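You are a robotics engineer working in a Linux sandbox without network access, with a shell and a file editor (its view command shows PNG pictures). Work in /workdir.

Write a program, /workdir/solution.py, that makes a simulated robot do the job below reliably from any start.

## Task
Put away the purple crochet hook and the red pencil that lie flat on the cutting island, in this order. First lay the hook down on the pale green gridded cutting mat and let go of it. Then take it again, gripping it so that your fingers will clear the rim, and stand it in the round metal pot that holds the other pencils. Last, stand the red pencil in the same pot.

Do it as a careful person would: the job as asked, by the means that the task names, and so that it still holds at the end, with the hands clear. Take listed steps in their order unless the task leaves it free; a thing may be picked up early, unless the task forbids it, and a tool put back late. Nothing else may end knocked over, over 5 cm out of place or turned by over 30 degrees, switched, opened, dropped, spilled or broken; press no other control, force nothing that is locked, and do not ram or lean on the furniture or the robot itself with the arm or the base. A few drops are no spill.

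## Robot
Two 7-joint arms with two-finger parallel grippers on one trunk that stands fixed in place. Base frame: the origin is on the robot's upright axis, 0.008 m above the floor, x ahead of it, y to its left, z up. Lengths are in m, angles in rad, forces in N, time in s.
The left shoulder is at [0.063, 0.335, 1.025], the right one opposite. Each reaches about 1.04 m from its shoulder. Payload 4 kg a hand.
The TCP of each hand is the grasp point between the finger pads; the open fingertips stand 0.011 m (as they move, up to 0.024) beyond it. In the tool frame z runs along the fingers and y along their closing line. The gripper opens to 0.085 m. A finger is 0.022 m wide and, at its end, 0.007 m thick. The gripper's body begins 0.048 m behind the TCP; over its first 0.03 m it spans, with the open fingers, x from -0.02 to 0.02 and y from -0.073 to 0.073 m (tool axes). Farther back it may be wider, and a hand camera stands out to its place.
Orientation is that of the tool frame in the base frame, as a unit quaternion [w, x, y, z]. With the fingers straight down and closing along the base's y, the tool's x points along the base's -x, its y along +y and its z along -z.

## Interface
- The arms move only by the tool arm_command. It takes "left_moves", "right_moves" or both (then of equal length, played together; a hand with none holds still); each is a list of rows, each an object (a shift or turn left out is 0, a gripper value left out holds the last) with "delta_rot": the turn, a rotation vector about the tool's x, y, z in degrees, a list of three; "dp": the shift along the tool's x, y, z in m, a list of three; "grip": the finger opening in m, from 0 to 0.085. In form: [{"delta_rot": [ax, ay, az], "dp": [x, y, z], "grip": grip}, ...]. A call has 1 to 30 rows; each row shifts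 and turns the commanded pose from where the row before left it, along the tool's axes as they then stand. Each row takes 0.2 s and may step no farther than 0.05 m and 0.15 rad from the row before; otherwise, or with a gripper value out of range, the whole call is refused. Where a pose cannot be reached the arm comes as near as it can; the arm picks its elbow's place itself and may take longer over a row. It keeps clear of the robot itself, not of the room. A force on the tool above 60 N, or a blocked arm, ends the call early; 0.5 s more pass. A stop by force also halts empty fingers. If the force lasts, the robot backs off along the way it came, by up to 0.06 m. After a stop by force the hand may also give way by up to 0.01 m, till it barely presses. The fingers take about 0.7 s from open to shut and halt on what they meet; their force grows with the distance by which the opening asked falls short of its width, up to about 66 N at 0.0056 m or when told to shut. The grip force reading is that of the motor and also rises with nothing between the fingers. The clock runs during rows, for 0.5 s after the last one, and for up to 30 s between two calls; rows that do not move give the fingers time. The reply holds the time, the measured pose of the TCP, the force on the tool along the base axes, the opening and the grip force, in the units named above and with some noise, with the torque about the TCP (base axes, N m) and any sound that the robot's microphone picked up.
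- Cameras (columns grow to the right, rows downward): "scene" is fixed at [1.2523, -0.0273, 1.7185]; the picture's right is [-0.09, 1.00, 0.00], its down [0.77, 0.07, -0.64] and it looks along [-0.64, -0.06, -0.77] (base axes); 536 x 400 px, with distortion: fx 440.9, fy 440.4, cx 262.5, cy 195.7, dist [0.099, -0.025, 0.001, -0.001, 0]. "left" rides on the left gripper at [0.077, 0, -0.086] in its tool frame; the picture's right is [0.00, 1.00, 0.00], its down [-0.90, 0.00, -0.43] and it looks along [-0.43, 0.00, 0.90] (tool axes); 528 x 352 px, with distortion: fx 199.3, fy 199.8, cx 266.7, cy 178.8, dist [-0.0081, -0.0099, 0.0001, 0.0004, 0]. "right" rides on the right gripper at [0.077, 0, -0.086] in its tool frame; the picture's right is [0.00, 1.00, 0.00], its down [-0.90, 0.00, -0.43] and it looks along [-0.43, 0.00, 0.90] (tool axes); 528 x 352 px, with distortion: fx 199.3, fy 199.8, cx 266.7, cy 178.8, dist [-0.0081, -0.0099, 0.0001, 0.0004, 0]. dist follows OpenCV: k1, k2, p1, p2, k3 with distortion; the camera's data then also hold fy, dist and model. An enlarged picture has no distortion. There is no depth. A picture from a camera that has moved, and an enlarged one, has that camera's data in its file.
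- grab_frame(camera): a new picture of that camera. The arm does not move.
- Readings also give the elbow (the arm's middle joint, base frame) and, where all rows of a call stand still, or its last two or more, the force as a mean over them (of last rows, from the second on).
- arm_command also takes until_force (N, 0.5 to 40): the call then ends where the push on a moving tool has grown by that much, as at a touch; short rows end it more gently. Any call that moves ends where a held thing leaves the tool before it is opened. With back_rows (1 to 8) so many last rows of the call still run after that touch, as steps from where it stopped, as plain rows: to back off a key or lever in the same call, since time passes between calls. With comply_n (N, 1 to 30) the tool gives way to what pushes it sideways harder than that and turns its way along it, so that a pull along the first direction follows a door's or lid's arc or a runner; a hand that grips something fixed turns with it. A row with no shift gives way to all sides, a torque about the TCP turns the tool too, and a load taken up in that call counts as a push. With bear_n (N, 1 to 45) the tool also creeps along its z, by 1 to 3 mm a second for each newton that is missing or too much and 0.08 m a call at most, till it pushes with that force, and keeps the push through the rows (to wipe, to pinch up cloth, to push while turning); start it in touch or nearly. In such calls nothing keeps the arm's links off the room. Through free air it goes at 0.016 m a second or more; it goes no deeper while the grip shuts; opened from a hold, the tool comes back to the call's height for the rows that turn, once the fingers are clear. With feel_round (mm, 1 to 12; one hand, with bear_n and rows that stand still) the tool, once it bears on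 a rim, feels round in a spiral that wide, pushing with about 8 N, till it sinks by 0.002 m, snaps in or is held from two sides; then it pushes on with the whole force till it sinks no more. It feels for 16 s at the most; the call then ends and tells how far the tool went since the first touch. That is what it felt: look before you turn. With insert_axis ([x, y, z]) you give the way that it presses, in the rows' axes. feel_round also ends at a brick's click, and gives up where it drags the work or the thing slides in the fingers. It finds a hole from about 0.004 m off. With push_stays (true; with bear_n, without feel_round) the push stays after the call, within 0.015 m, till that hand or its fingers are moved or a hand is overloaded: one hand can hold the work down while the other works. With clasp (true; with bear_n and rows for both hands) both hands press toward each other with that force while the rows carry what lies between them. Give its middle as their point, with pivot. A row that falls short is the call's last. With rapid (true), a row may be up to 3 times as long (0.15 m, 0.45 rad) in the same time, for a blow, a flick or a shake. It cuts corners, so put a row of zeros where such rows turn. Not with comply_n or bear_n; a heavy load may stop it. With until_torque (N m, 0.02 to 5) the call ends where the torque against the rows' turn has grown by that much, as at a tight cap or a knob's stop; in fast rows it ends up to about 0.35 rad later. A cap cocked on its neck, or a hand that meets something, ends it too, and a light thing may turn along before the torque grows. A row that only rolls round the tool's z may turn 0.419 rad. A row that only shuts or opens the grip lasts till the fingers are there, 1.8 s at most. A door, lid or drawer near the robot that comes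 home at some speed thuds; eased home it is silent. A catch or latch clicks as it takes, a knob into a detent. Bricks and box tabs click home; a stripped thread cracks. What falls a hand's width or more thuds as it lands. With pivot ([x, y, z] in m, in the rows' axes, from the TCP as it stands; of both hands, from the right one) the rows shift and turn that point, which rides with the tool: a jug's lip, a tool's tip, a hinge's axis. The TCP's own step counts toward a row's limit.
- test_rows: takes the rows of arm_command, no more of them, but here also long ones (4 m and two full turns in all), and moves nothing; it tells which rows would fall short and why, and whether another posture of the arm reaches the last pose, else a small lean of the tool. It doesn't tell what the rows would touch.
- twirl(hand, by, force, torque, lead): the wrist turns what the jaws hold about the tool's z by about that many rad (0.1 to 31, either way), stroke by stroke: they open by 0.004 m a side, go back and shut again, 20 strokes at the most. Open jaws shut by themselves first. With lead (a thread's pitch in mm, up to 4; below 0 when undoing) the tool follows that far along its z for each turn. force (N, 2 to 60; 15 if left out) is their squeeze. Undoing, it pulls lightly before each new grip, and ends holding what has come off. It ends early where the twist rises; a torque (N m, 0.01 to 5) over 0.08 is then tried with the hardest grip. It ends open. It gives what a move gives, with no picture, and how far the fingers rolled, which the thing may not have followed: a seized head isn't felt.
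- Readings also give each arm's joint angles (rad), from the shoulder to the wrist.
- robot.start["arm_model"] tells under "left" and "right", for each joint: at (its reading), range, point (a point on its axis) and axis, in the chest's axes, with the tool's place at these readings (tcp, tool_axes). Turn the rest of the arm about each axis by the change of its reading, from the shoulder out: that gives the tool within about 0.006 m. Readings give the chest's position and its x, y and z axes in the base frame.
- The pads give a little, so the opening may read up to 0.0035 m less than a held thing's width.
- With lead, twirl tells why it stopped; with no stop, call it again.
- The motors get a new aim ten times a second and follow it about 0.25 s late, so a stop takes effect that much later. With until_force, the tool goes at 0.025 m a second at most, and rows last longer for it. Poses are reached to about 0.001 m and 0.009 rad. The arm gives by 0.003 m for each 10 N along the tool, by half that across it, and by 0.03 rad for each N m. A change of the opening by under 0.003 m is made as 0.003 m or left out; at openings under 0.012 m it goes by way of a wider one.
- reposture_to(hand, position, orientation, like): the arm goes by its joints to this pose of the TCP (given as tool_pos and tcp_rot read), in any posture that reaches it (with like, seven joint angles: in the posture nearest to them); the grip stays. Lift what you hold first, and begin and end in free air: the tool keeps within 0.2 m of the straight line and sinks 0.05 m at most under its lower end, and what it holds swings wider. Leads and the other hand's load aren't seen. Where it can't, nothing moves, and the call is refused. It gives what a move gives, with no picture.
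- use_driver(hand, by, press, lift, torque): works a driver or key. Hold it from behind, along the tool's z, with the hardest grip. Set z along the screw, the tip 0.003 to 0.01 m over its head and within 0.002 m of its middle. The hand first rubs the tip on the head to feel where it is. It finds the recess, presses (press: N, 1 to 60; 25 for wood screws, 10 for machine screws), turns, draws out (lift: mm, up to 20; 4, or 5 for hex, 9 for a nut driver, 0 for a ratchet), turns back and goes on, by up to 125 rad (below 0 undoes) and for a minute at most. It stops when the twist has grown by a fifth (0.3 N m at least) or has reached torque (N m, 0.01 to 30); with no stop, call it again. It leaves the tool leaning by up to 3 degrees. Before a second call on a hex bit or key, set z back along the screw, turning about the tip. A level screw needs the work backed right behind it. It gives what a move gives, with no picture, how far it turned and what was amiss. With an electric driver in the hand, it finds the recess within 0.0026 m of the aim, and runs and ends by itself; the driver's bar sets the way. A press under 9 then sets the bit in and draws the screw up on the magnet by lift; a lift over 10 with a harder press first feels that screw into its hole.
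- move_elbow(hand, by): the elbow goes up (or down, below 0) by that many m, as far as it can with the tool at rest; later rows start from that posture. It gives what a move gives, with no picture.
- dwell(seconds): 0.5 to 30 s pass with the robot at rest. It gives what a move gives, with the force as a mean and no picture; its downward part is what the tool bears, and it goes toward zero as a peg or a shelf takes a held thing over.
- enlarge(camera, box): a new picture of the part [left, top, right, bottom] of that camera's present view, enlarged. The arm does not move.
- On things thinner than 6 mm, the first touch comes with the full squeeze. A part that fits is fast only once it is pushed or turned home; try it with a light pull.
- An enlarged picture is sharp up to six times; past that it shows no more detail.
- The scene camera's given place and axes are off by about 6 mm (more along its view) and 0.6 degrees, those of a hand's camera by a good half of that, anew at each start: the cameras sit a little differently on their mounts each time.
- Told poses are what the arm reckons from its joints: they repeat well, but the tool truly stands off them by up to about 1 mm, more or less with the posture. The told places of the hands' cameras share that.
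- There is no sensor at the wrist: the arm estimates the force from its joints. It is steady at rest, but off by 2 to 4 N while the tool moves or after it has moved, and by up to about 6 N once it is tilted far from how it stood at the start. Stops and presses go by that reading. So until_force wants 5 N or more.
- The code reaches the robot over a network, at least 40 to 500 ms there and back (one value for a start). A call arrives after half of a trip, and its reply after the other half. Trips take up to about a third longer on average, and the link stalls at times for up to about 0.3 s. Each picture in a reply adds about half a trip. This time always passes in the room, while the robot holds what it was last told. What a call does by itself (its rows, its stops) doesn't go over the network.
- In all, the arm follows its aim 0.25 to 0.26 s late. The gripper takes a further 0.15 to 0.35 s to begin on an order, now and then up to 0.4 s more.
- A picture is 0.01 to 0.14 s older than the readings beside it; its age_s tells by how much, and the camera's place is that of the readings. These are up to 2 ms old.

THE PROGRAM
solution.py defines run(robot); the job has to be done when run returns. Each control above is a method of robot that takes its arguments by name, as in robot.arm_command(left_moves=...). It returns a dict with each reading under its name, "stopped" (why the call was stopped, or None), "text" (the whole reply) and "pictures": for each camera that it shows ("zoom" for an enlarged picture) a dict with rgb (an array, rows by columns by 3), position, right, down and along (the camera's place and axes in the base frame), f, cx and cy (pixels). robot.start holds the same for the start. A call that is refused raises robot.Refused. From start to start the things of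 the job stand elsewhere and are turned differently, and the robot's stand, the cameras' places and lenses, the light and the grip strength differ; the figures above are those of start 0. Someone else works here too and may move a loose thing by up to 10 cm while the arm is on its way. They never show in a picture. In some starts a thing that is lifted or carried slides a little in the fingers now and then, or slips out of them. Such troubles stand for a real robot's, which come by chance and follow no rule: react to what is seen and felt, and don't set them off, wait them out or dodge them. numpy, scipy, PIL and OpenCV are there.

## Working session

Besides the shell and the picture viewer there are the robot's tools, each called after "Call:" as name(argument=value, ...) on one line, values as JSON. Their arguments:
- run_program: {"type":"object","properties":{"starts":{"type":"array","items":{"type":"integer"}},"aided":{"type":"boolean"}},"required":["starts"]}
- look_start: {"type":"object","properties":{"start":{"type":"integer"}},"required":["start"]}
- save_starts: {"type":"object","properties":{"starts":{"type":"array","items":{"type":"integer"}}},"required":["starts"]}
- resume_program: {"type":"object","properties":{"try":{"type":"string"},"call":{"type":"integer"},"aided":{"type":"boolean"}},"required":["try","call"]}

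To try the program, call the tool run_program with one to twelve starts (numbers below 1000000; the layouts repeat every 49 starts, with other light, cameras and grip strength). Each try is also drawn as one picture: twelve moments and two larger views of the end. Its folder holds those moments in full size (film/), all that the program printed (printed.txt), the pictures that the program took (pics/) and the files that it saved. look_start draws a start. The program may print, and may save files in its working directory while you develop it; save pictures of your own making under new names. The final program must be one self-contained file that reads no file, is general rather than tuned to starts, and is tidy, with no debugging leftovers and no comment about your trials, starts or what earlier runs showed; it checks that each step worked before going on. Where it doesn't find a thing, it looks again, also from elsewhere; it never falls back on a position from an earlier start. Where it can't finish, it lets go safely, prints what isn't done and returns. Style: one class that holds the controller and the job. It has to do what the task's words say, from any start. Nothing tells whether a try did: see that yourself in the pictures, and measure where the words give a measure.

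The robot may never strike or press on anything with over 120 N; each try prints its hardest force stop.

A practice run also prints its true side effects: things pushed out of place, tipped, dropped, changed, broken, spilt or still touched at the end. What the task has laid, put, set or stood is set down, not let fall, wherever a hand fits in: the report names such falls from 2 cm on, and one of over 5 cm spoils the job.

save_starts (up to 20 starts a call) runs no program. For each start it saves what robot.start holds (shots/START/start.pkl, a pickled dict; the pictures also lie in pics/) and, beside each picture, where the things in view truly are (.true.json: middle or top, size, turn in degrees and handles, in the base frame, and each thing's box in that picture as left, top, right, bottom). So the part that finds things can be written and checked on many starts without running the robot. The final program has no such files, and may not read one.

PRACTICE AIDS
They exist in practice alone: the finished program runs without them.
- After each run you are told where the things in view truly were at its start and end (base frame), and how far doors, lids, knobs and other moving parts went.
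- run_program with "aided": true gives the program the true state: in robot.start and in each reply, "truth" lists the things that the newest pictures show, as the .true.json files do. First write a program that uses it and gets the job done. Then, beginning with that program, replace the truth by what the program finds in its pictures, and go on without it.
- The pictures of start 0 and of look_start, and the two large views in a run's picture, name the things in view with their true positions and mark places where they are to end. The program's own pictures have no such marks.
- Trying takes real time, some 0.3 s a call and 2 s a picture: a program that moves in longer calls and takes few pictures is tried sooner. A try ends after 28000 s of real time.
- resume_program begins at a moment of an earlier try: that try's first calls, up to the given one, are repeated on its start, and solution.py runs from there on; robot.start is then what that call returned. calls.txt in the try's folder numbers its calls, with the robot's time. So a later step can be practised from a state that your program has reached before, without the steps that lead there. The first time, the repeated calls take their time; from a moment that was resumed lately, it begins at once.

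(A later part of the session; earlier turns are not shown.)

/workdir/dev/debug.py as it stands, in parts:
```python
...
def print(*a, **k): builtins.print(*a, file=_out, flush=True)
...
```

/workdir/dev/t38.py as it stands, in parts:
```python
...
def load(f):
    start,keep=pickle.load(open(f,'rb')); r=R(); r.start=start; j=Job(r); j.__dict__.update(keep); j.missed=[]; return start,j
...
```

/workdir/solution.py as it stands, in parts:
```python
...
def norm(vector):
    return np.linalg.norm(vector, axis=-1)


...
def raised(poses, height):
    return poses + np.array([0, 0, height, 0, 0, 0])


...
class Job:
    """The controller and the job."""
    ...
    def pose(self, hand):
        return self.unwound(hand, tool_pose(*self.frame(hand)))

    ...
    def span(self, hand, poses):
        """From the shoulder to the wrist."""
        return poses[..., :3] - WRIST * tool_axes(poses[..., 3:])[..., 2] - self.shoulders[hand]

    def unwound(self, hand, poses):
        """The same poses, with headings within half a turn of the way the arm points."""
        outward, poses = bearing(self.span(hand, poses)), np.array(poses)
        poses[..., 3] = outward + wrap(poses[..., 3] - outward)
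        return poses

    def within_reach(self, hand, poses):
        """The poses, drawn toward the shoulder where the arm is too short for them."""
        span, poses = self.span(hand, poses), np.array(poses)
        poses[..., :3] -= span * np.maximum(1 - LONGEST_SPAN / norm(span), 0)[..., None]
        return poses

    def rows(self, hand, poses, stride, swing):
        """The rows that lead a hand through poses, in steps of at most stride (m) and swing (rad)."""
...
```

View /workdir/view/matpics2.png

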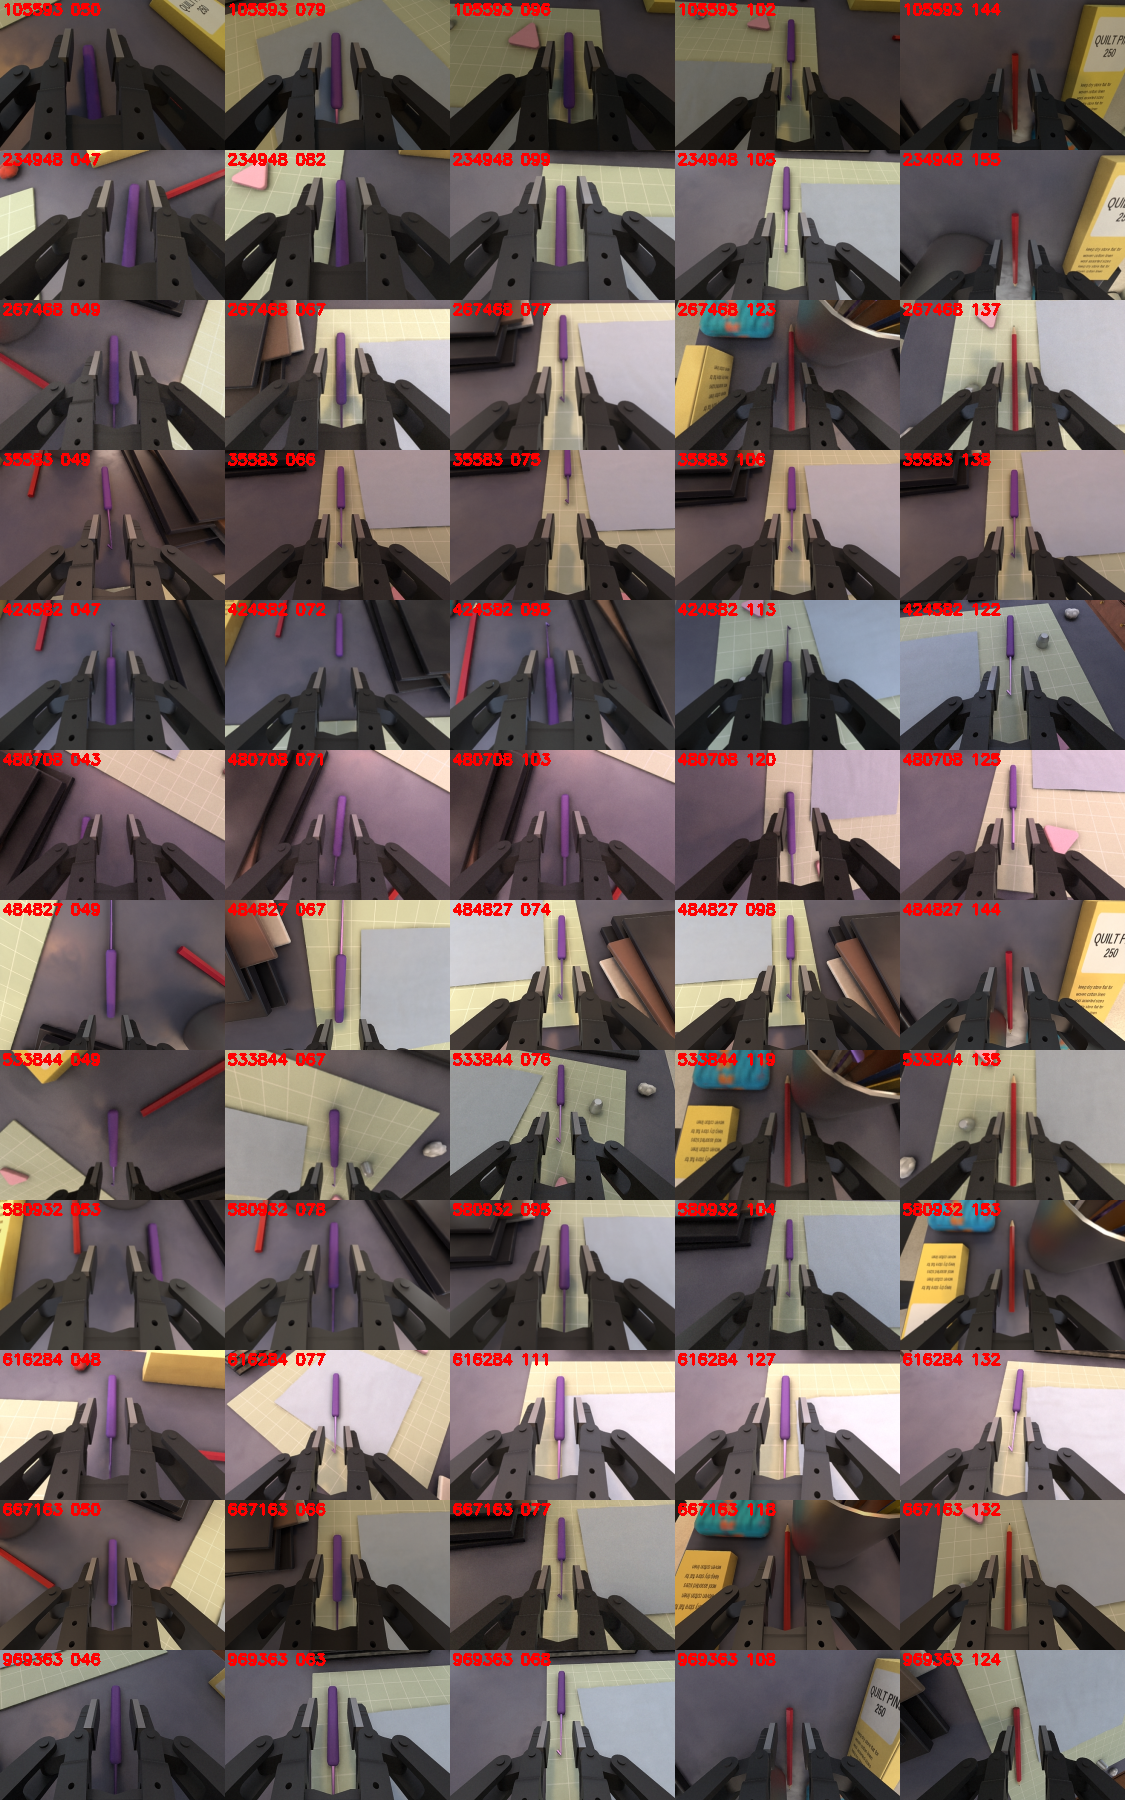

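Call:
run_program(starts=[942122,6401,957928,543543,106984,498644,571550,492420,772881,507985,297651,823859])

```text
start 942122: the program ran to its end; ended at 418 s after 192 calls; force stops 0; side effects: none; picture: runs/063_start942122/film.png
truly, at the start (base frame, m): crochet hook middle [0.743, -0.178, 0.939], turned -82.0 degrees; cutting mat top [0.886, 0.06, 0.936], turned -83.0 degrees; pencil middle [0.536, -0.163, 0.937], turned -82.0 degrees; pencil middle [0.464, -0.15, 1.024], turned -84.0 degrees; pencil middle [0.485, -0.146, 1.02], turned -84.0 degrees; pencil middle [0.431, -0.109, 1.021], turned -84.0 degrees; pencil middle [0.449, -0.082, 1.017], turned -84.0 degrees; pencil middle [0.507, -0.1, 1.025], turned -84.0 degrees; pencil middle [0.485, -0.077, 1.029], turned -83.0 degrees; pencil pot middle [0.47, -0.113, 0.993], turned -84.0 degrees; thread catcher middle [0.365, -0.247, 0.804], turned -84.0 degrees; pin box middle [0.607, -0.259, 0.946], turned -84.0 degrees; pattern portfolio middle [0.521, 0.205, 0.977], turned -81.0 degrees; pattern portfolio middle [0.522, 0.196, 0.969], turned -69.0 degrees; pattern portfolio middle [0.519, 0.197, 0.958], turned -80.0 degrees; pattern portfolio middle [0.525, 0.187, 0.939], turned -77.0 degrees
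truly, at the end (base frame, m): crochet hook middle [0.448, -0.136, 1.009], turned -28.0 degrees; cutting mat top [0.886, 0.06, 0.936], turned -83.0 degrees; pencil pot top [0.47, -0.113, 0.937], turned -84.0 degrees; pencil middle [0.505, -0.121, 1.016], turned -92.0 degrees; pencil middle [0.464, -0.15, 1.024], turned -84.0 degrees; pencil middle [0.485, -0.146, 1.02], turned -84.0 degrees; pattern portfolio middle [0.521, 0.205, 0.977], turned -81.0 degrees; pencil middle [0.431, -0.109, 1.021], turned -84.0 degrees; thread catcher middle [0.365, -0.247, 0.804], turned -84.0 degrees; pattern portfolio middle [0.522, 0.196, 0.969], turned -69.0 degrees; pattern portfolio middle [0.519, 0.197, 0.958], turned -80.0 degrees; pencil middle [0.449, -0.082, 1.017], turned -84.0 degrees; pencil middle [0.507, -0.1, 1.025], turned -83.0 degrees; pencil pot middle [0.47, -0.113, 0.993], turned -84.0 degrees; pattern portfolio middle [0.525, 0.187, 0.939], turned -77.0 degrees; pencil middle [0.485, -0.077, 1.029], turned -83.0 degrees
truly, parts that move: near island drawer slides from 0 (shut) to 312 (open) mm: 0 at the start, 0 to 0 on the way, 0 at the end
the hook is not where it was expected

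start 6401: the program ran to its end; ended at 275 s after 148 calls; force stops 0; side effects: none; picture: runs/063_start6401/film.png
truly, at the start (base frame, m): crochet hook middle [0.635, -0.042, 0.934], turned -23.0 degrees; cutting mat top [0.874, 0.07, 0.931], turned -91.0 degrees; pencil middle [0.491, -0.046, 0.932], turned -91.0 degrees; pencil middle [0.438, 0.07, 1.02], turned 0.0 degrees; pencil middle [0.412, 0.051, 1.024], turned 0.0 degrees; pencil middle [0.438, -0.006, 1.016], turned 0.0 degrees; pin box middle [0.549, -0.152, 0.941], turned -91.0 degrees; pencil middle [0.414, 0.014, 1.012], turned 0.0 degrees; pencil middle [0.481, 0.044, 1.015], turned 0.0 degrees; pattern portfolio middle [0.526, 0.319, 0.972], turned -89.0 degrees; pencil middle [0.482, 0.022, 1.018], turned 0.0 degrees; pattern portfolio middle [0.525, 0.31, 0.964], turned -77.0 degrees; pattern portfolio middle [0.523, 0.311, 0.953], turned -87.0 degrees; thread catcher middle [0.31, -0.108, 0.799], turned -91.0 degrees; pencil pot middle [0.447, 0.032, 0.988], turned 0.0 degrees; pattern portfolio middle [0.527, 0.301, 0.934], turned -84.0 degrees
truly, at the end (base frame, m): crochet hook middle [0.462, 0.06, 1.004], turned 150.0 degrees; cutting mat top [0.874, 0.07, 0.931], turned -91.0 degrees; pencil pot top [0.447, 0.032, 0.932], turned 0.0 degrees; pencil middle [0.463, 0.005, 1.01], turned -142.0 degrees; pattern portfolio middle [0.526, 0.319, 0.972], turned -89.0 degrees; pattern portfolio middle [0.525, 0.31, 0.964], turned -77.0 degrees; pattern portfolio middle [0.523, 0.311, 0.953], turned -87.0 degrees; pattern portfolio middle [0.534, 0.317, 0.943], turned -76.0 degrees; pattern portfolio middle [0.527, 0.301, 0.934], turned -84.0 degrees; pencil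 middle [0.438, 0.07, 1.02], turned 0.0 degrees
truly, parts that move: near island drawer slides from 0 (shut) to 312 (open) mm: 0 at the start, 0 to 0 on the way, 0 at the end

start 957928: the program ran to its end; ended at 286 s after 142 calls; force stops 0; side effects: none; picture: runs/063_start957928/film.png
truly, at the start (base frame, m): crochet hook middle [0.542, -0.029, 0.93], turned 84.0 degrees; cutting mat top [0.866, 0.154, 0.927], turned -86.0 degrees; pencil middle [0.495, 0.003, 0.928], turned -85.0 degrees; pencil middle [0.448, 0.09, 1.02], turned -86.0 degrees; pencil middle [0.412, 0.087, 1.008], turned -86.0 degrees; pencil middle [0.393, 0.061, 1.012], turned -86.0 degrees; pencil middle [0.469, 0.066, 1.016], turned -86.0 degrees; pencil pot middle [0.432, 0.055, 0.984], turned -86.0 degrees; pencil middle [0.424, 0.018, 1.014], turned -86.0 degrees; pencil middle [0.446, 0.021, 1.011], turned -87.0 degrees; pattern portfolio middle [0.497, 0.361, 0.96], turned -72.0 degrees; pattern portfolio middle [0.497, 0.37, 0.968], turned -84.0 degrees; pattern portfolio middle [0.495, 0.362, 0.949], turned -82.0 degrees; pattern portfolio middle [0.5, 0.353, 0.93], turned -79.0 degrees; pattern portfolio middle [0.506, 0.369, 0.939], turned -71.0 degrees; thread catcher middle [0.32, -0.075, 0.795], turned -86.0 degrees
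truly, at the end (base frame, m): crochet hook middle [0.408, 0.034, 1.0], turned -40.0 degrees; cutting mat top [0.866, 0.154, 0.927], turned -86.0 degrees; pencil pot top [0.432, 0.055, 0.928], turned -86.0 degrees; pencil middle [0.465, 0.047, 1.007], turned -148.0 degrees; pattern portfolio middle [0.497, 0.37, 0.968], turned -84.0 degrees; pattern portfolio middle [0.497, 0.361, 0.96], turned -72.0 degrees; pattern portfolio middle [0.495, 0.362, 0.949], turned -82.0 degrees; pattern portfolio middle [0.506, 0.369, 0.939], turned -71.0 degrees; pattern portfolio middle [0.5, 0.353, 0.93], turned -79.0 degrees; pencil middle [0.448, 0.091, 1.02], turned -86.0 degrees; pencil middle [0.412, 0.087, 1.008], turned -86.0 degrees; pencil middle [0.393, 0.061, 1.012], turned -86.0 degrees
truly, parts that move: near island drawer slides from 0 (shut) to 312 (open) mm: 0 at the start, 0 to 0 on the way, 0 at the end

start 543543: the program ran to its end; ended at 282 s after 148 calls; force stops 0; side effects: none; picture: runs/063_start543543/film.png
truly, at the start (base frame, m): crochet hook middle [0.691, -0.032, 0.927], turned -57.0 degrees; cutting mat top [0.762, -0.269, 0.924], turned 179.0 degrees; pencil pot top [0.702, 0.172, 0.925], turned 179.0 degrees; pencil middle [0.645, 0.113, 0.925], turned 180.0 degrees; thread tangle middle [0.53, -0.124, 0.929], turned -119.0 degrees; marking chalk middle [0.624, -0.208, 0.928], turned -161.0 degrees; pin box middle [0.539, 0.056, 0.951], turned -1.0 degrees; thimble middle [0.606, -0.326, 0.935], turned 179.0 degrees; thread tangle middle [0.53, -0.384, 0.929], turned -117.0 degrees; pencil middle [0.667, 0.161, 1.008], turned 178.0 degrees; pencil middle [0.666, 0.183, 1.012], turned 178.0 degrees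; thread catcher middle [0.583, 0.294, 0.792], turned 179.0 degrees; pencil middle [0.71, 0.134, 1.013], turned 179.0 degrees; cutting mat middle [0.762, -0.269, 0.923], turned 179.0 degrees; pencil middle [0.711, 0.21, 1.009], turned 179.0 degrees; pencil pot middle [0.702, 0.172, 0.981], turned 179.0 degrees
truly, at the end (base frame, m): crochet hook middle [0.683, 0.147, 0.997], turned -43.0 degrees; cutting mat top [0.762, -0.269, 0.924], turned 179.0 degrees; pencil pot top [0.702, 0.172, 0.925], turned 179.0 degrees; pencil middle [0.692, 0.205, 1.004], turned 51.0 degrees; thread tangle middle [0.53, -0.384, 0.929], turned -117.0 degrees; thimble middle [0.606, -0.326, 0.935], turned 179.0 degrees
truly, parts that move: near island drawer slides from 0 (shut) to 312 (open) mm: 0 at the start, 0 to 0 on the way, 0 at the end

start 106984: the program ran to its end; ended at 252 s after 144 calls; force stops 0; side effects: none; picture: runs/063_start106984/film.png
truly, at the start (base frame, m): crochet hook middle [0.646, -0.146, 0.929], turned 82.0 degrees; cutting mat top [0.899, 0.011, 0.926], turned -95.0 degrees; pencil pot top [0.455, -0.023, 0.928], turned -95.0 degrees; pencil middle [0.51, -0.084, 0.928], turned -93.0 degrees; pencil middle [0.44, 0.012, 1.008], turned -95.0 degrees; pencil middle [0.418, -0.011, 1.011], turned -95.0 degrees; pencil middle [0.476, 0.01, 1.019], turned -95.0 degrees; pencil middle [0.494, -0.017, 1.015], turned -95.0 degrees; pencil middle [0.442, -0.057, 1.014], turned -95.0 degrees; pencil pot middle [0.455, -0.023, 0.984], turned -95.0 degrees; pencil middle [0.463, -0.058, 1.01], turned -96.0 degrees; pattern portfolio middle [0.565, 0.271, 0.96], turned -80.0 degrees; pattern portfolio middle [0.566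, 0.28, 0.968], turned -92.0 degrees; pattern portfolio middle [0.563, 0.272, 0.949], turned -91.0 degrees; pattern portfolio middle [0.567, 0.262, 0.93], turned -88.0 degrees; pattern portfolio middle [0.575, 0.277, 0.939], turned -80.0 degrees
truly, at the end (base frame, m): crochet hook middle [0.427, -0.036, 0.999], turned -60.0 degrees; cutting mat top [0.899, 0.011, 0.926], turned -95.0 degrees; pencil pot top [0.455, -0.023, 0.928], turned -95.0 degrees; pencil middle [0.484, -0.039, 1.007], turned -150.0 degrees; pattern portfolio middle [0.566, 0.28, 0.968], turned -92.0 degrees; pattern portfolio middle [0.565, 0.271, 0.96], turned -80.0 degrees; pattern portfolio middle [0.563, 0.272, 0.949], turned -91.0 degrees; pattern portfolio middle [0.575, 0.277, 0.939], turned -80.0 degrees; pattern portfolio middle [0.567, 0.262, 0.93], turned -88.0 degrees
truly, parts that move: near island drawer slides from 0 (shut) to 312 (open) mm: 0 at the start, 0 to 0 on the way, 0 at the end

start 498644: the program ran to its end; ended at 294 s after 152 calls; force stops 0; side effects: none; picture: runs/063_start498644/film.png
truly, at the start (base frame, m): crochet hook middle [0.575, -0.056, 0.944], turned 101.0 degrees; cutting mat top [0.771, -0.252, 0.941], turned -179.0 degrees; pencil pot top [0.691, 0.186, 0.942], turned -179.0 degrees; pencil middle [0.636, 0.125, 0.942], turned -177.0 degrees; thread tangle middle [0.533, -0.117, 0.946], turned -116.0 degrees; marking chalk middle [0.63, -0.197, 0.945], turned -159.0 degrees; thimble middle [0.617, -0.316, 0.952], turned -179.0 degrees; thread tangle middle [0.544, -0.377, 0.946], turned -114.0 degrees; pin box middle [0.534, 0.063, 0.951], turned 1.0 degrees; pencil middle [0.657, 0.174, 1.025],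 turned -180.0 degrees; pencil middle [0.656, 0.195, 1.029], turned -179.0 degrees; thread catcher middle [0.567, 0.303, 0.809], turned -179.0 degrees; pencil middle [0.701, 0.148, 1.03], turned -179.0 degrees; pencil middle [0.699, 0.224, 1.026], turned -179.0 degrees; pencil pot middle [0.691, 0.186, 0.998], turned -179.0 degrees; cutting mat middle [0.771, -0.252, 0.94], turned -179.0 degrees
truly, at the end (base frame, m): crochet hook middle [0.674, 0.214, 1.015], turned -132.0 degrees; cutting mat top [0.771, -0.252, 0.941], turned -179.0 degrees; pencil pot top [0.691, 0.186, 0.942], turned -179.0 degrees; pencil middle [0.682, 0.154, 1.021], turned 120.0 degrees; thread tangle middle [0.544, -0.377, 0.946], turned -114.0 degrees; thimble middle [0.617, -0.316, 0.952], turned -179.0 degrees
truly, parts that move: near island drawer slides from 0 (shut) to 312 (open) mm: 0 at the start, 0 to 0 on the way, 0 at the end

start 571550: the program ran to its end; ended at 344 s after 161 calls; force stops 0; side effects: none; picture: runs/063_start571550/film.png
truly, at the start (base frame, m): crochet hook middle [0.713, 0.079, 0.942], turned -86.0 degrees; cutting mat top [0.779, -0.208, 0.939], turned -176.0 degrees; pencil pot top [0.706, 0.213, 0.941], turned 9.0 degrees; pencil middle [0.629, 0.163, 0.941], turned -176.0 degrees; thread tangle middle [0.536, -0.084, 0.944], turned -114.0 degrees; marking chalk middle [0.637, -0.159, 0.944], turned -156.0 degrees; thread tangle middle [0.558, -0.343, 0.944], turned -112.0 degrees; thimble middle [0.629, -0.278, 0.95], turned -176.0 degrees; pin box middle [0.529, 0.096, 0.949], turned -176.0 degrees; pencil middle [0.669, 0.226, 1.032], turned 9.0 degrees; thread catcher middle [0.551, 0.338, 0.808],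 turned -176.0 degrees; pencil middle [0.676, 0.191, 1.02], turned 9.0 degrees; pencil middle [0.692, 0.25, 1.028], turned 9.0 degrees; pencil middle [0.704, 0.175, 1.024], turned 9.0 degrees; pencil pot middle [0.706, 0.213, 0.997], turned 9.0 degrees; pencil middle [0.739, 0.23, 1.023], turned 8.0 degrees
truly, at the end (base frame, m): crochet hook middle [0.728, 0.191, 1.012], turned -130.0 degrees; cutting mat top [0.779, -0.208, 0.939], turned -176.0 degrees; pencil pot top [0.706, 0.213, 0.941], turned 9.0 degrees; pencil middle [0.726, 0.242, 1.02], turned 9.0 degrees; thread tangle middle [0.558, -0.343, 0.944], turned -112.0 degrees; thread catcher middle [0.551, 0.338, 0.808], turned -176.0 degrees
truly, parts that move: near island drawer slides from 0 (shut) to 312 (open) mm: 0 at the start, 0 to 0 on the way, 0 at the end

start 492420: the program ran to its end; ended at 366 s after 203 calls; force stops 0; side effects: none; picture: runs/063_start492420/film.png
truly, at the start (base frame, m): crochet hook middle [0.629, -0.036, 0.927], turned 2.0 degrees; cutting mat top [0.897, 0.043, 0.924], turned -93.0 degrees; pencil middle [0.511, -0.063, 0.926], turned -93.0 degrees; pencil middle [0.493, 0.032, 1.012], turned 168.0 degrees; pencil middle [0.527, -0.024, 1.013], turned 168.0 degrees; pencil middle [0.542, 0.05, 1.009], turned 168.0 degrees; pencil middle [0.49, 0.011, 1.008], turned 168.0 degrees; pin box middle [0.566, -0.171, 0.934], turned -93.0 degrees; pattern portfolio middle [0.555, 0.301, 0.966], turned -90.0 degrees; pattern portfolio middle [0.554, 0.292, 0.958], turned -78.0 degrees; pencil middle [0.556, -0.01, 1.017], turned 169.0 degrees; pattern portfolio middle [0.552, 0.293, 0.947], turned -89.0 degrees; pencil middle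 [0.562, 0.026, 1.006], turned 168.0 degrees; thread catcher middle [0.329, -0.121, 0.793], turned -93.0 degrees; pencil pot middle [0.526, 0.015, 0.982], turned 168.0 degrees; pattern portfolio middle [0.557, 0.283, 0.928], turned -86.0 degrees
truly, at the end (base frame, m): crochet hook middle [0.513, 0.044, 0.998], turned -147.0 degrees; cutting mat top [0.897, 0.043, 0.924], turned -93.0 degrees; pencil pot top [0.526, 0.015, 0.926], turned 168.0 degrees; pencil middle [0.51, -0.016, 1.005], turned 111.0 degrees; pattern portfolio middle [0.555, 0.301, 0.966], turned -90.0 degrees; pattern portfolio middle [0.554, 0.292, 0.958], turned -78.0 degrees; pattern portfolio middle [0.552, 0.293, 0.947], turned -89.0 degrees; pattern portfolio middle [0.564, 0.298, 0.937], turned -78.0 degrees; pattern portfolio middle [0.557, 0.283, 0.928], turned -86.0 degrees
truly, parts that move: near island drawer slides from 0 (shut) to 312 (open) mm: 0 at the start, 0 to 0 on the way, 0 at the end
the left arm has no clear way to its goal
the left arm has no clear way to its goal
the left arm has no clear way to its goal
the left arm has no clear way to its goal
the left arm has no clear way to its goal
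the left arm has no clear way to its goal
the left arm has no clear way to its goal
the left arm has no clear way to its goal
the left arm has no clear way to its goal

start 772881: the program ran to its end; ended at 343 s after 158 calls; force stops 0; side effects: none; picture: runs/063_start772881/film.png
truly, at the start (base frame, m): crochet hook middle [0.661, 0.05, 0.942], turned 90.0 degrees; cutting mat top [0.782, -0.215, 0.94], turned -177.0 degrees; pencil pot top [0.689, 0.221, 0.941], turned -177.0 degrees; pencil middle [0.636, 0.158, 0.941], turned -175.0 degrees; thread tangle middle [0.54, -0.087, 0.944], turned -115.0 degrees; pin box middle [0.535, 0.093, 0.949], turned -177.0 degrees; pencil middle [0.653, 0.229, 1.027], turned -177.0 degrees; pencil middle [0.655, 0.208, 1.024], turned -178.0 degrees; marking chalk middle [0.64, -0.164, 0.944], turned -157.0 degrees; thread catcher middle [0.561, 0.334, 0.808], turned -177.0 degrees; thimble middle [0.631, -0.283, 0.951], turned -177.0 degrees; pencil middle [0.7, 0.183, 1.029], turned -177.0 degrees; thread tangle middle [0.559, -0.347, 0.944], turned -113.0 degrees; pencil middle [0.695, 0.259, 1.025], turned -177.0 degrees; pencil pot middle [0.689, 0.221, 0.997], turned -177.0 degrees; pencil middle [0.724, 0.204, 1.033], turned -177.0 degrees
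truly, at the end (base frame, m): crochet hook middle [0.671, 0.247, 1.013], turned -140.0 degrees; cutting mat top [0.782, -0.215, 0.94], turned -177.0 degrees; pencil pot top [0.689, 0.222, 0.941], turned -177.0 degrees; pencil middle [0.679, 0.189, 1.02], turned 130.0 degrees; thread tangle middle [0.559, -0.347, 0.944], turned -113.0 degrees
truly, parts that move: near island drawer slides from 0 (shut) to 312 (open) mm: 0 at the start, 0 to 0 on the way, 0 at the end

start 507985: the program ran to its end; ended at 428 s after 235 calls; force stops 0; side effects: none; picture: runs/063_start507985/film.png
truly, at the start (base frame, m): crochet hook middle [0.775, -0.017, 0.937], turned 178.0 degrees; cutting mat top [0.774, -0.314, 0.935], turned 176.0 degrees; pencil middle [0.671, 0.073, 0.936], turned 178.0 degrees; pin box middle [0.564, 0.02, 0.944], turned 176.0 degrees; thread tangle middle [0.548, -0.16, 0.939], turned -121.0 degrees; pencil middle [0.695, 0.12, 1.019], turned 176.0 degrees; pencil middle [0.696, 0.142, 1.022], turned 176.0 degrees; thread catcher middle [0.617, 0.256, 0.803], turned 176.0 degrees; pencil middle [0.737, 0.091, 1.024], turned 176.0 degrees; marking chalk middle [0.638, -0.248, 0.939], turned -164.0 degrees; pencil middle [0.742, 0.167, 1.02], turned 176.0 degrees; pencil pot middle [0.731, 0.129, 0.992], turned 176.0 degrees; thread tangle middle [0.537, -0.42, 0.939], turned -119.0 degrees; pencil middle [0.764, 0.109, 1.027], turned 177.0 degrees; thimble middle [0.615, -0.364, 0.946], turned 176.0 degrees; pencil middle [0.765, 0.145, 1.016], turned 176.0 degrees
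truly, at the end (base frame, m): crochet hook middle [0.718, 0.154, 1.009], turned -60.0 degrees; cutting mat top [0.774, -0.314, 0.935], turned 177.0 degrees; pencil pot top [0.731, 0.129, 0.936], turned 176.0 degrees; pencil middle [0.717, 0.097, 1.015], turned 97.0 degrees; thread tangle middle [0.537, -0.42, 0.939], turned -119.0 degrees; thimble middle [0.615, -0.364, 0.946], turned 177.0 degrees
truly, parts that move: near island drawer slides from 0 (shut) to 312 (open) mm: 0 at the start, 0 to 0 on the way, 0 at the end
stopped in row 12 (left hand): the held thing left the tool; the commanded pose is now the measured one
stopped in row 10 (right hand): the held thing left the tool; the commanded pose is now the measured one
stopped in row 5 (left hand): the held thing left the tool; the commanded pose is now the measured one

start 297651: the program ran to its end; ended at 504 s after 265 calls; force stops 0; side effects: none; picture: runs/063_start297651/film.png
truly, at the start (base frame, m): crochet hook middle [0.609, 0.065, 0.93], turned -59.0 degrees; cutting mat top [0.882, 0.107, 0.927], turned -89.0 degrees; pencil middle [0.504, -0.026, 0.928], turned -87.0 degrees; pencil middle [0.425, 0.062, 1.008], turned -89.0 degrees; pencil middle [0.405, 0.037, 1.012], turned -89.0 degrees; pencil middle [0.461, 0.065, 1.02], turned -89.0 degrees; pencil middle [0.481, 0.039, 1.016], turned -89.0 degrees; pencil middle [0.433, -0.006, 1.014], turned -89.0 degrees; pencil middle [0.455, -0.005, 1.011], turned -90.0 degrees; pencil pot middle [0.443, 0.03, 0.984], turned -89.0 degrees; thread catcher middle [0.325, -0.094, 0.795], turned -89.0 degrees; pattern portfolio middle [0.524, 0.333, 0.96], turned -74.0 degrees; pattern portfolio middle [0.524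, 0.342, 0.968], turned -86.0 degrees; pattern portfolio middle [0.521, 0.334, 0.949], turned -85.0 degrees; pin box middle [0.565, -0.128, 0.937], turned -89.0 degrees; pattern portfolio middle [0.526, 0.324, 0.93], turned -82.0 degrees
truly, at the end (base frame, m): crochet hook middle [0.418, 0.011, 1.0], turned -46.0 degrees; cutting mat top [0.882, 0.106, 0.927], turned -89.0 degrees; pencil pot top [0.443, 0.03, 0.928], turned -89.0 degrees; pencil middle [0.472, 0.016, 1.006], turned -61.0 degrees; pattern portfolio middle [0.524, 0.342, 0.968], turned -86.0 degrees; pattern portfolio middle [0.524, 0.333, 0.96], turned -74.0 degrees; pattern portfolio middle [0.521, 0.334, 0.949], turned -85.0 degrees; pattern portfolio middle [0.532, 0.34, 0.939], turned -74.0 degrees; pattern portfolio middle [0.526, 0.324, 0.93], turned -82.0 degrees
truly, parts that move: near island drawer slides from 0 (shut) to 312 (open) mm: 0 at the start, 0 to 0 on the way, 0 at the end
stopped in row 15 (right hand): the held thing left the tool; the commanded pose is now the measured one
the pencil is not where it was expected
stopped in row 25 (right hand): the held thing left the tool; the commanded pose is now the measured one

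start 823859: the program ran to its end; ended at 654 s after 395 calls; force stops 0; side effects: none; picture: runs/063_start823859/film.png
truly, at the start (base frame, m): crochet hook middle [0.865, -0.082, 0.93], turned -116.0 degrees; cutting mat top [0.896, 0.218, 0.927], turned 132.0 degrees; pencil middle [0.787, -0.217, 0.928], turned -47.0 degrees; pattern portfolio middle [0.562, 0.074, 0.968], turned -46.0 degrees; pattern portfolio middle [0.567, 0.067, 0.96], turned -34.0 degrees; pattern portfolio middle [0.565, 0.066, 0.949], turned -44.0 degrees; pattern portfolio middle [0.57, 0.078, 0.939], turned -33.0 degrees; pattern portfolio middle [0.575, 0.062, 0.93], turned -41.0 degrees; pencil middle [0.669, -0.202, 1.008], turned -48.0 degrees; pencil middle [0.671, -0.234, 1.012], turned -48.0 degrees; pencil middle [0.696, -0.177, 1.02], turned -48.0 degrees
truly, at the end (base frame, m): crochet hook middle [0.695, -0.245, 1.0], turned 170.0 degrees; cutting mat top [0.896, 0.219, 0.927], turned 132.0 degrees; pencil pot top [0.705, -0.215, 0.928], turned -48.0 degrees; pencil middle [0.68, -0.189, 1.007], turned -50.0 degrees
truly, parts that move: near island drawer slides from 0 (shut) to 312 (open) mm: 0 at the start, 0 to 0 on the way, 0 at the end
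stopped in row 4 (left hand): the held thing left the tool; the commanded pose is now the measured one
stopped in row 5 (right hand): the held thing left the tool; the commanded pose is now the measured one
stopped in row 4 (left hand): the held thing left the tool; the commanded pose is now the measured one
stopped in row 5 (right hand): the held thing left the tool; the commanded pose is now the measured one
the hook has turned in the fingers
stopped in row 4 (left hand): the held thing left the tool; the commanded pose is now the measured one
stopped in row 6 (right hand): the held thing left the tool; the commanded pose is now the measured one
```

```bash
cd /workdir && awk '{print $NF}' runs/063_start492420/calls.txt | uniq -c | awk '{n+=$1; if ($1>3 && $2=="test_rows") print n-$1+1, n, $0}'; sed -n 60,112p runs/063_start492420/calls.txt | tr '\n' ';' | sed 's/ s test_rows/T/g; s/ s arm_command/A/g; s/ s enlarge/E/g'
```

```text
126 153      28 test_rows
60 118.4T;61 124.7A;62 124.9E;63 126.3A;64 129.8A;65 130.8A;66 132.3A;67 133.8A;68 134.6T;69 141.3A;70 146.1A;71 146.9A;72 147.2T;73 147.4E;74 147.7E;75 154.5A;76 157.2A;77 159.1A;78 160.0A;79 161.4A;80 167.3A;81 167.5E;82 167.9T;83 174.6A;84 176.7A;85 177.6A;86 179.6A;87 179.8E;88 181.2A;89 181.4E;90 182.8A;91 183.0E;92 184.6A;93 184.7E;94 190.5T;95 194.9A;96 196.0A;97 197.4A;98 197.7T;99 202.0A;100 202.2E;101 203.6A;102 206.9A;103 207.8A;104 209.3A;105 210.9A;106 211.3T;107 215.6A;108 217.0A;109 220.2A;110 221.1A;111 222.4A;112 224.0A;
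```

View /workdir/runs/063_start492420/film.png

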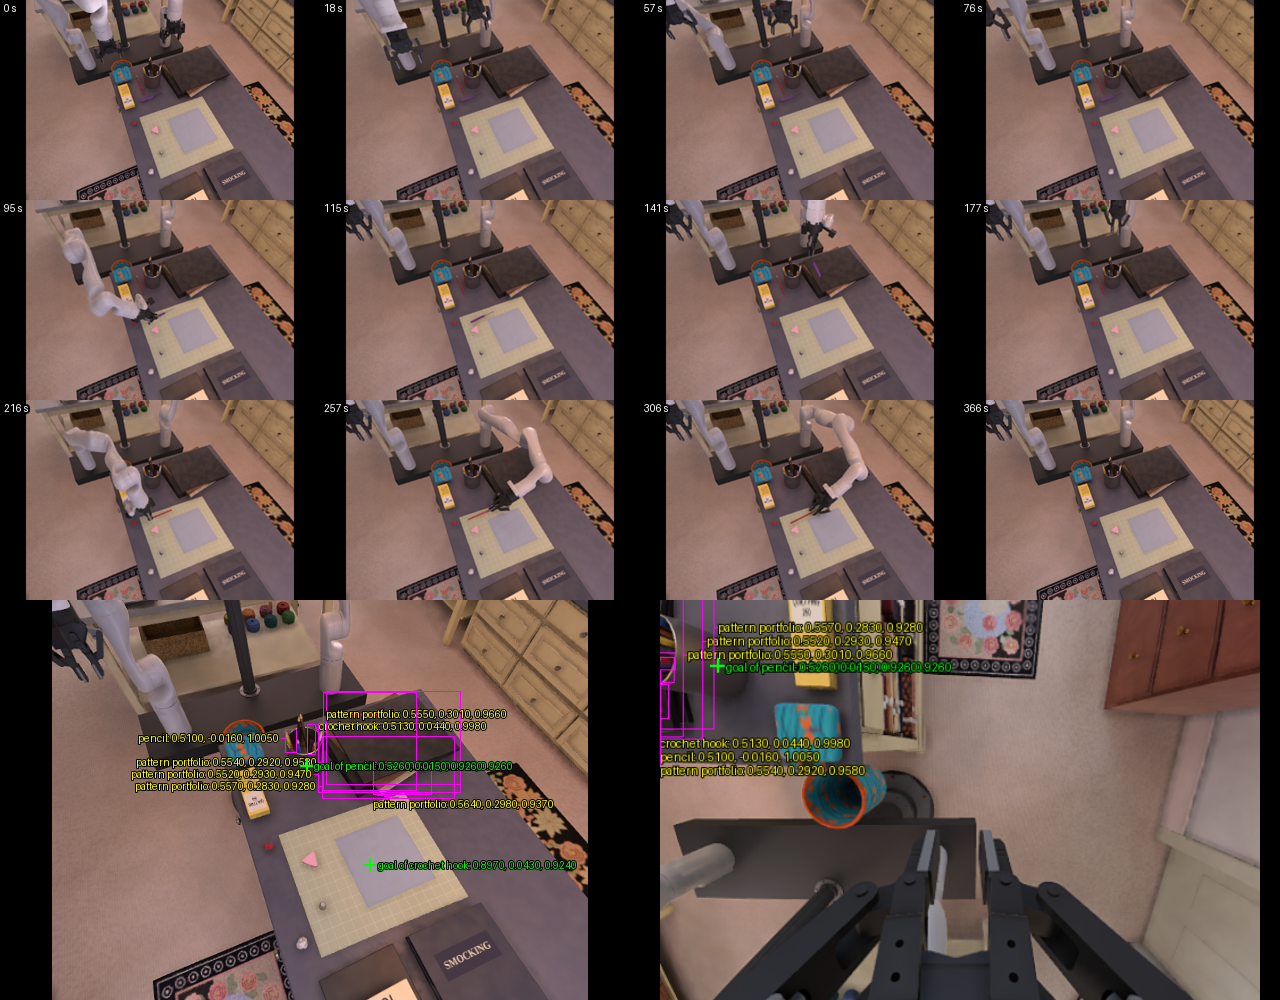

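```bash
cd /workdir && cp final_v4.py solution.py && cat >> solution.py <<'EOF'


def run(robot):
    import pickle
    j = Job.__new__(Job); j.robot, j.reading = robot, robot.start
    j.shoulders = {"left": np.array([0.063, 0.335, 1.025]), "right": np.array([0.063, -0.335, 1.025])}
    np.set_printoptions(precision=3, suppress=True)
    p = j.pose("left"); print(p, j.reading["left_joint angles"], j.reading["left_elbow"], norm(j.span("left", p)))
    goal = np.array([0.44, 0.02, 1.28, -1.9, -0.6, 0.0])
    for g in (goal, raised(p, 0.05), raised(p, 0.1) - [0.05, 0, 0, 0, 0, 0]):
        route = j.within_reach("left", np.linspace(p, j.unwound("left", g), 20)[1:])
        print(robot.test_rows(left_moves=j.rows("left", route, 0.06, 0.36))["text"][:500])
EOF
```

```text
(no output)
```

Call:
resume_program(try="063_start492420", call=125)

```text
start 492420: the program ran to its end; ended at 255 s after 3 calls; force stops 0; side effects: pencil is still touched; picture: runs/064_start492420/film.png
truly, at the start (base frame, m): crochet hook middle [0.629, -0.036, 0.927], turned 2.0 degrees; cutting mat top [0.897, 0.043, 0.924], turned -93.0 degrees; pencil middle [0.511, -0.063, 0.926], turned -93.0 degrees; pencil middle [0.493, 0.032, 1.012], turned 168.0 degrees; pencil middle [0.527, -0.024, 1.013], turned 168.0 degrees; pencil middle [0.542, 0.05, 1.009], turned 168.0 degrees; pencil middle [0.49, 0.011, 1.008], turned 168.0 degrees; pin box middle [0.566, -0.171, 0.934], turned -93.0 degrees; pattern portfolio middle [0.555, 0.301, 0.966], turned -90.0 degrees; pattern portfolio middle [0.554, 0.292, 0.958], turned -78.0 degrees; pencil middle [0.556, -0.01, 1.017], turned 169.0 degrees; pattern portfolio middle [0.552, 0.293, 0.947], turned -89.0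 degrees; pencil middle [0.562, 0.026, 1.006], turned 168.0 degrees; thread catcher middle [0.329, -0.121, 0.793], turned -93.0 degrees; pencil pot middle [0.526, 0.015, 0.982], turned 168.0 degrees; pattern portfolio middle [0.557, 0.283, 0.928], turned -86.0 degrees
truly, at the end (base frame, m): crochet hook middle [0.513, 0.044, 0.998], turned -147.0 degrees; cutting mat top [0.897, 0.043, 0.924], turned -93.0 degrees; pencil pot top [0.526, 0.015, 0.926], turned 168.0 degrees; pencil middle [0.768, -0.033, 0.963], turned -179.0 degrees; cutting mat middle [0.897, 0.043, 0.923], turned -93.0 degrees; fabric square middle [0.899, 0.088, 0.925], its own corners [[0.801, 0.19, 0.925], [0.798, -0.01, 0.925], [0.998, -0.013, 0.925], [1.001, 0.187, 0.925]], 100% lying open; marking chalk middle [0.832, -0.093, 0.929], turned -73.0 degrees; pencil middle [0.562, 0.026, 1.006], turned 168.0 degrees; pencil middle [0.556, -0.01, 1.017], turned 169.0 degrees; pencil middle [0.542, 0.05, 1.009], turned 168.0 degrees; thread tangle middle [0.746, -0.185, 0.929], turned -30.0 degrees; pencil pot middle [0.526, 0.015, 0.982], turned 168.0 degrees; thimble middle [0.949, -0.114, 0.936], turned -93.0 degrees; near island drawer middle [0.78, -0.074, 0.766], slid to 0.0 (shut 0.0, open 0.312); pencil middle [0.527, -0.024, 1.013], turned 168.0 degrees; pencil middle [0.493, 0.032, 1.012], turned 169.0 degrees
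truly, parts that move: near island drawer slides from 0 (shut) to 312 (open) mm: 0 at the start, 0 to 0 on the way, 0 at the end
[ 0.766  0.037  0.982 -1.554  1.054 -0.003] [2.922, -1.435, 1.546, 0.553, 0.525, 1.332, 1.279] [0.4689, 0.409, 1.0881] 0.7076635653153411
left hand would fall short: row 3, 4, 5, 6, 7, 8 (row 3: joint 1 at its end (1 is at the shoulder); short by 0.031 m and 0.122 rad; no clear posture reaches the last pose from here; it does with the tool turned by [-0.07, -0.209, -0.14] rad about the base axes)
every row is in reach
every row is in reach
```

```bash
cd /workdir && cp final_v4.py solution.py && cat > dev/t40.py <<'EOF'
import pickle,numpy as np,sys,os,glob
n=0
for d in sorted(glob.glob('runs/0[3-6]*')):
    if not os.path.exists(d+'/log.pkl') or int(d[5:8])<36: continue
    try: start,log,keep=pickle.load(open(d+'/log.pkl','rb'))
    except Exception: continue
    last=''; before=None
    for i,(nm,k,r,tag) in enumerate(log):
        if 'clock' not in r or 'left_joint angles' not in r: continue
        if tag=='/pick/touch' and last!=tag:
            h=min(('left','right'),key=lambda h:r[h+'_tool_pos'][2]); q=r[h+'_joint angles']; n+=1
            if q[5]<0 or abs(q[0])>1.25+max(q[1],0):
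                hist=[l[2][h+'_joint angles'][:3] for l in log[max(i-12,0):i] if h+'_joint angles' in l[2] and l[3].startswith('/pick/travel')]
                print(d[5:],i,h,q,np.round(hist[0],1) if hist else '')
        last=tag
print(n, start['arm_model']['left']['range'])
EOF
python3 dev/t40.py
```

```text
036_start122 112 right [-2.615, -0.984, -2.492, 1.082, -1.449, 1.405, 1.873] [-1.4 -0.2 -0.7]
036_start159 65 left [0.108, 0.93, -0.183, 1.241, -1.082, -0.18, 1.155] [0.4 1.3 1. ]
036_start159 101 right [-2.374, -0.894, -2.119, 1.084, -0.731, 1.504, 0.056] [-1.7  0.1 -2.2]
036_start161 105 right [-2.515, -0.995, -2.525, 0.85, -1.225, 1.377, 1.588] [-2.   0.4 -2.2]
036_start169 81 right [-2.414, -1.227, -2.637, 0.6, -1.152, 0.436, 0.787] [-2.1  0.4 -2.2]
036_start218 85 right [-2.321, -1.372, -1.892, 0.536, -1.854, 0.686, 0.777] [-1.9 -0.3 -0.8]
042_start158 59 left [0.468, 0.955, 0.459, 1.248, -0.396, -0.023, -0.037] [0.5 0.9 0.5]
043_start147 123 left [0.831, 0.892, 0.105, 1.319, 0.93, -0.204, -0.92] [-0.6 -0.2 -0.1]
043_start148 61 left [0.414, 0.904, 0.241, 1.306, -0.588, -0.101, 0.335] [0.4 1.2 0.7]
043_start152 38 right [-2.285, -1.033, -1.984, 0.778, -0.827, 1.536, -0.494] [-1.4  0.2 -2.1]
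043_start153 149 left [0.129, 0.859, -0.131, 1.374, -0.946, -0.255, 0.929] [0.4 1.1 0.8]
045_start152 37 right [-2.128, -1.011, -1.918, 0.984, -0.768, 1.314, -0.475] [-1.4  0.2 -2.1]
045_start160 122 left [0.899, 0.773, 0.162, 1.595, 0.592, -0.342, -0.588] [-0.4 -0.2  0. ]
045_start163 185 left [-0.021, 0.829, -0.318, 1.508, -0.36, -0.237, 0.576] [ 0.   0.8 -0.3]
055_start152 36 right [-2.168, -0.997, -1.948, 0.925, -0.824, 1.497, -0.468] [-1.4  0.2 -2.1]
055_start158 59 left [0.464, 0.942, 0.449, 1.274, -0.391, -0.04, -0.033] [0.5 0.9 0.5]
056_start152 37 right [-2.128, -1.009, -1.925, 0.981, -0.754, 1.309, -0.483] [-1.4  0.2 -2.1]
056_start158 59 left [0.271, 0.909, 0.131, 1.262, -0.998, -0.098, 0.831] [0.3 1.3 0.9]
056_start225 118 left [0.911, 0.766, 0.342, 1.653, 0.794, -0.48, -0.824] [-1.  -0.2 -0.4]
057_start152 39 right [-2.342, -1.052, -2.002, 0.702, -0.84, 1.564, -0.503] [-1.4  0.2 -2. ]
057_start225 161 left [0.789, 0.742, 0.188, 1.667, 0.826, -0.459, -0.728] [-1.  -0.2 -0.4]
060_start83 62 left [0.168, 0.859, -0.07, 1.351, -0.613, -0.138, 0.625] [0.3 1.  0.4]
061_start88 64 left [0.506, 0.737, -0.328, 1.677, 0.037, -0.291, 0.223] [ 0.4 -0.2  0.5]
061_start89 61 left [0.496, 0.977, -0.545, 1.253, 0.08, -0.007, 0.44] [ 0.5 -0.2  0.6]
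061_start89 118 left [0.728, 0.885, -0.166, 1.319, 0.803, -0.119, -0.6] [-0.3 -0.2  0.1]
061_start92 87 left [0.593, 0.792, -0.197, 1.557, 0.12, -0.244, 0.066] [ 0.5 -0.2  0.6]
061_start94 38 left [-0.253, 0.967, -1.07, 1.817, -0.644, -0.501, 1.354] [ 0.7 -0.1 -0.1]
542 [[-3.05433, 3.05433], [-2.19911, 2.19911], [-3.05433, 3.05433], [0.03491, 2.53073], [-3.05433, 3.05433], [-2.04204, 2.04204], [-3.05433, 3.05433]]
```

```bash
cd /workdir && cmp solution.py final_v4.py && echo same
```

```text
same
```

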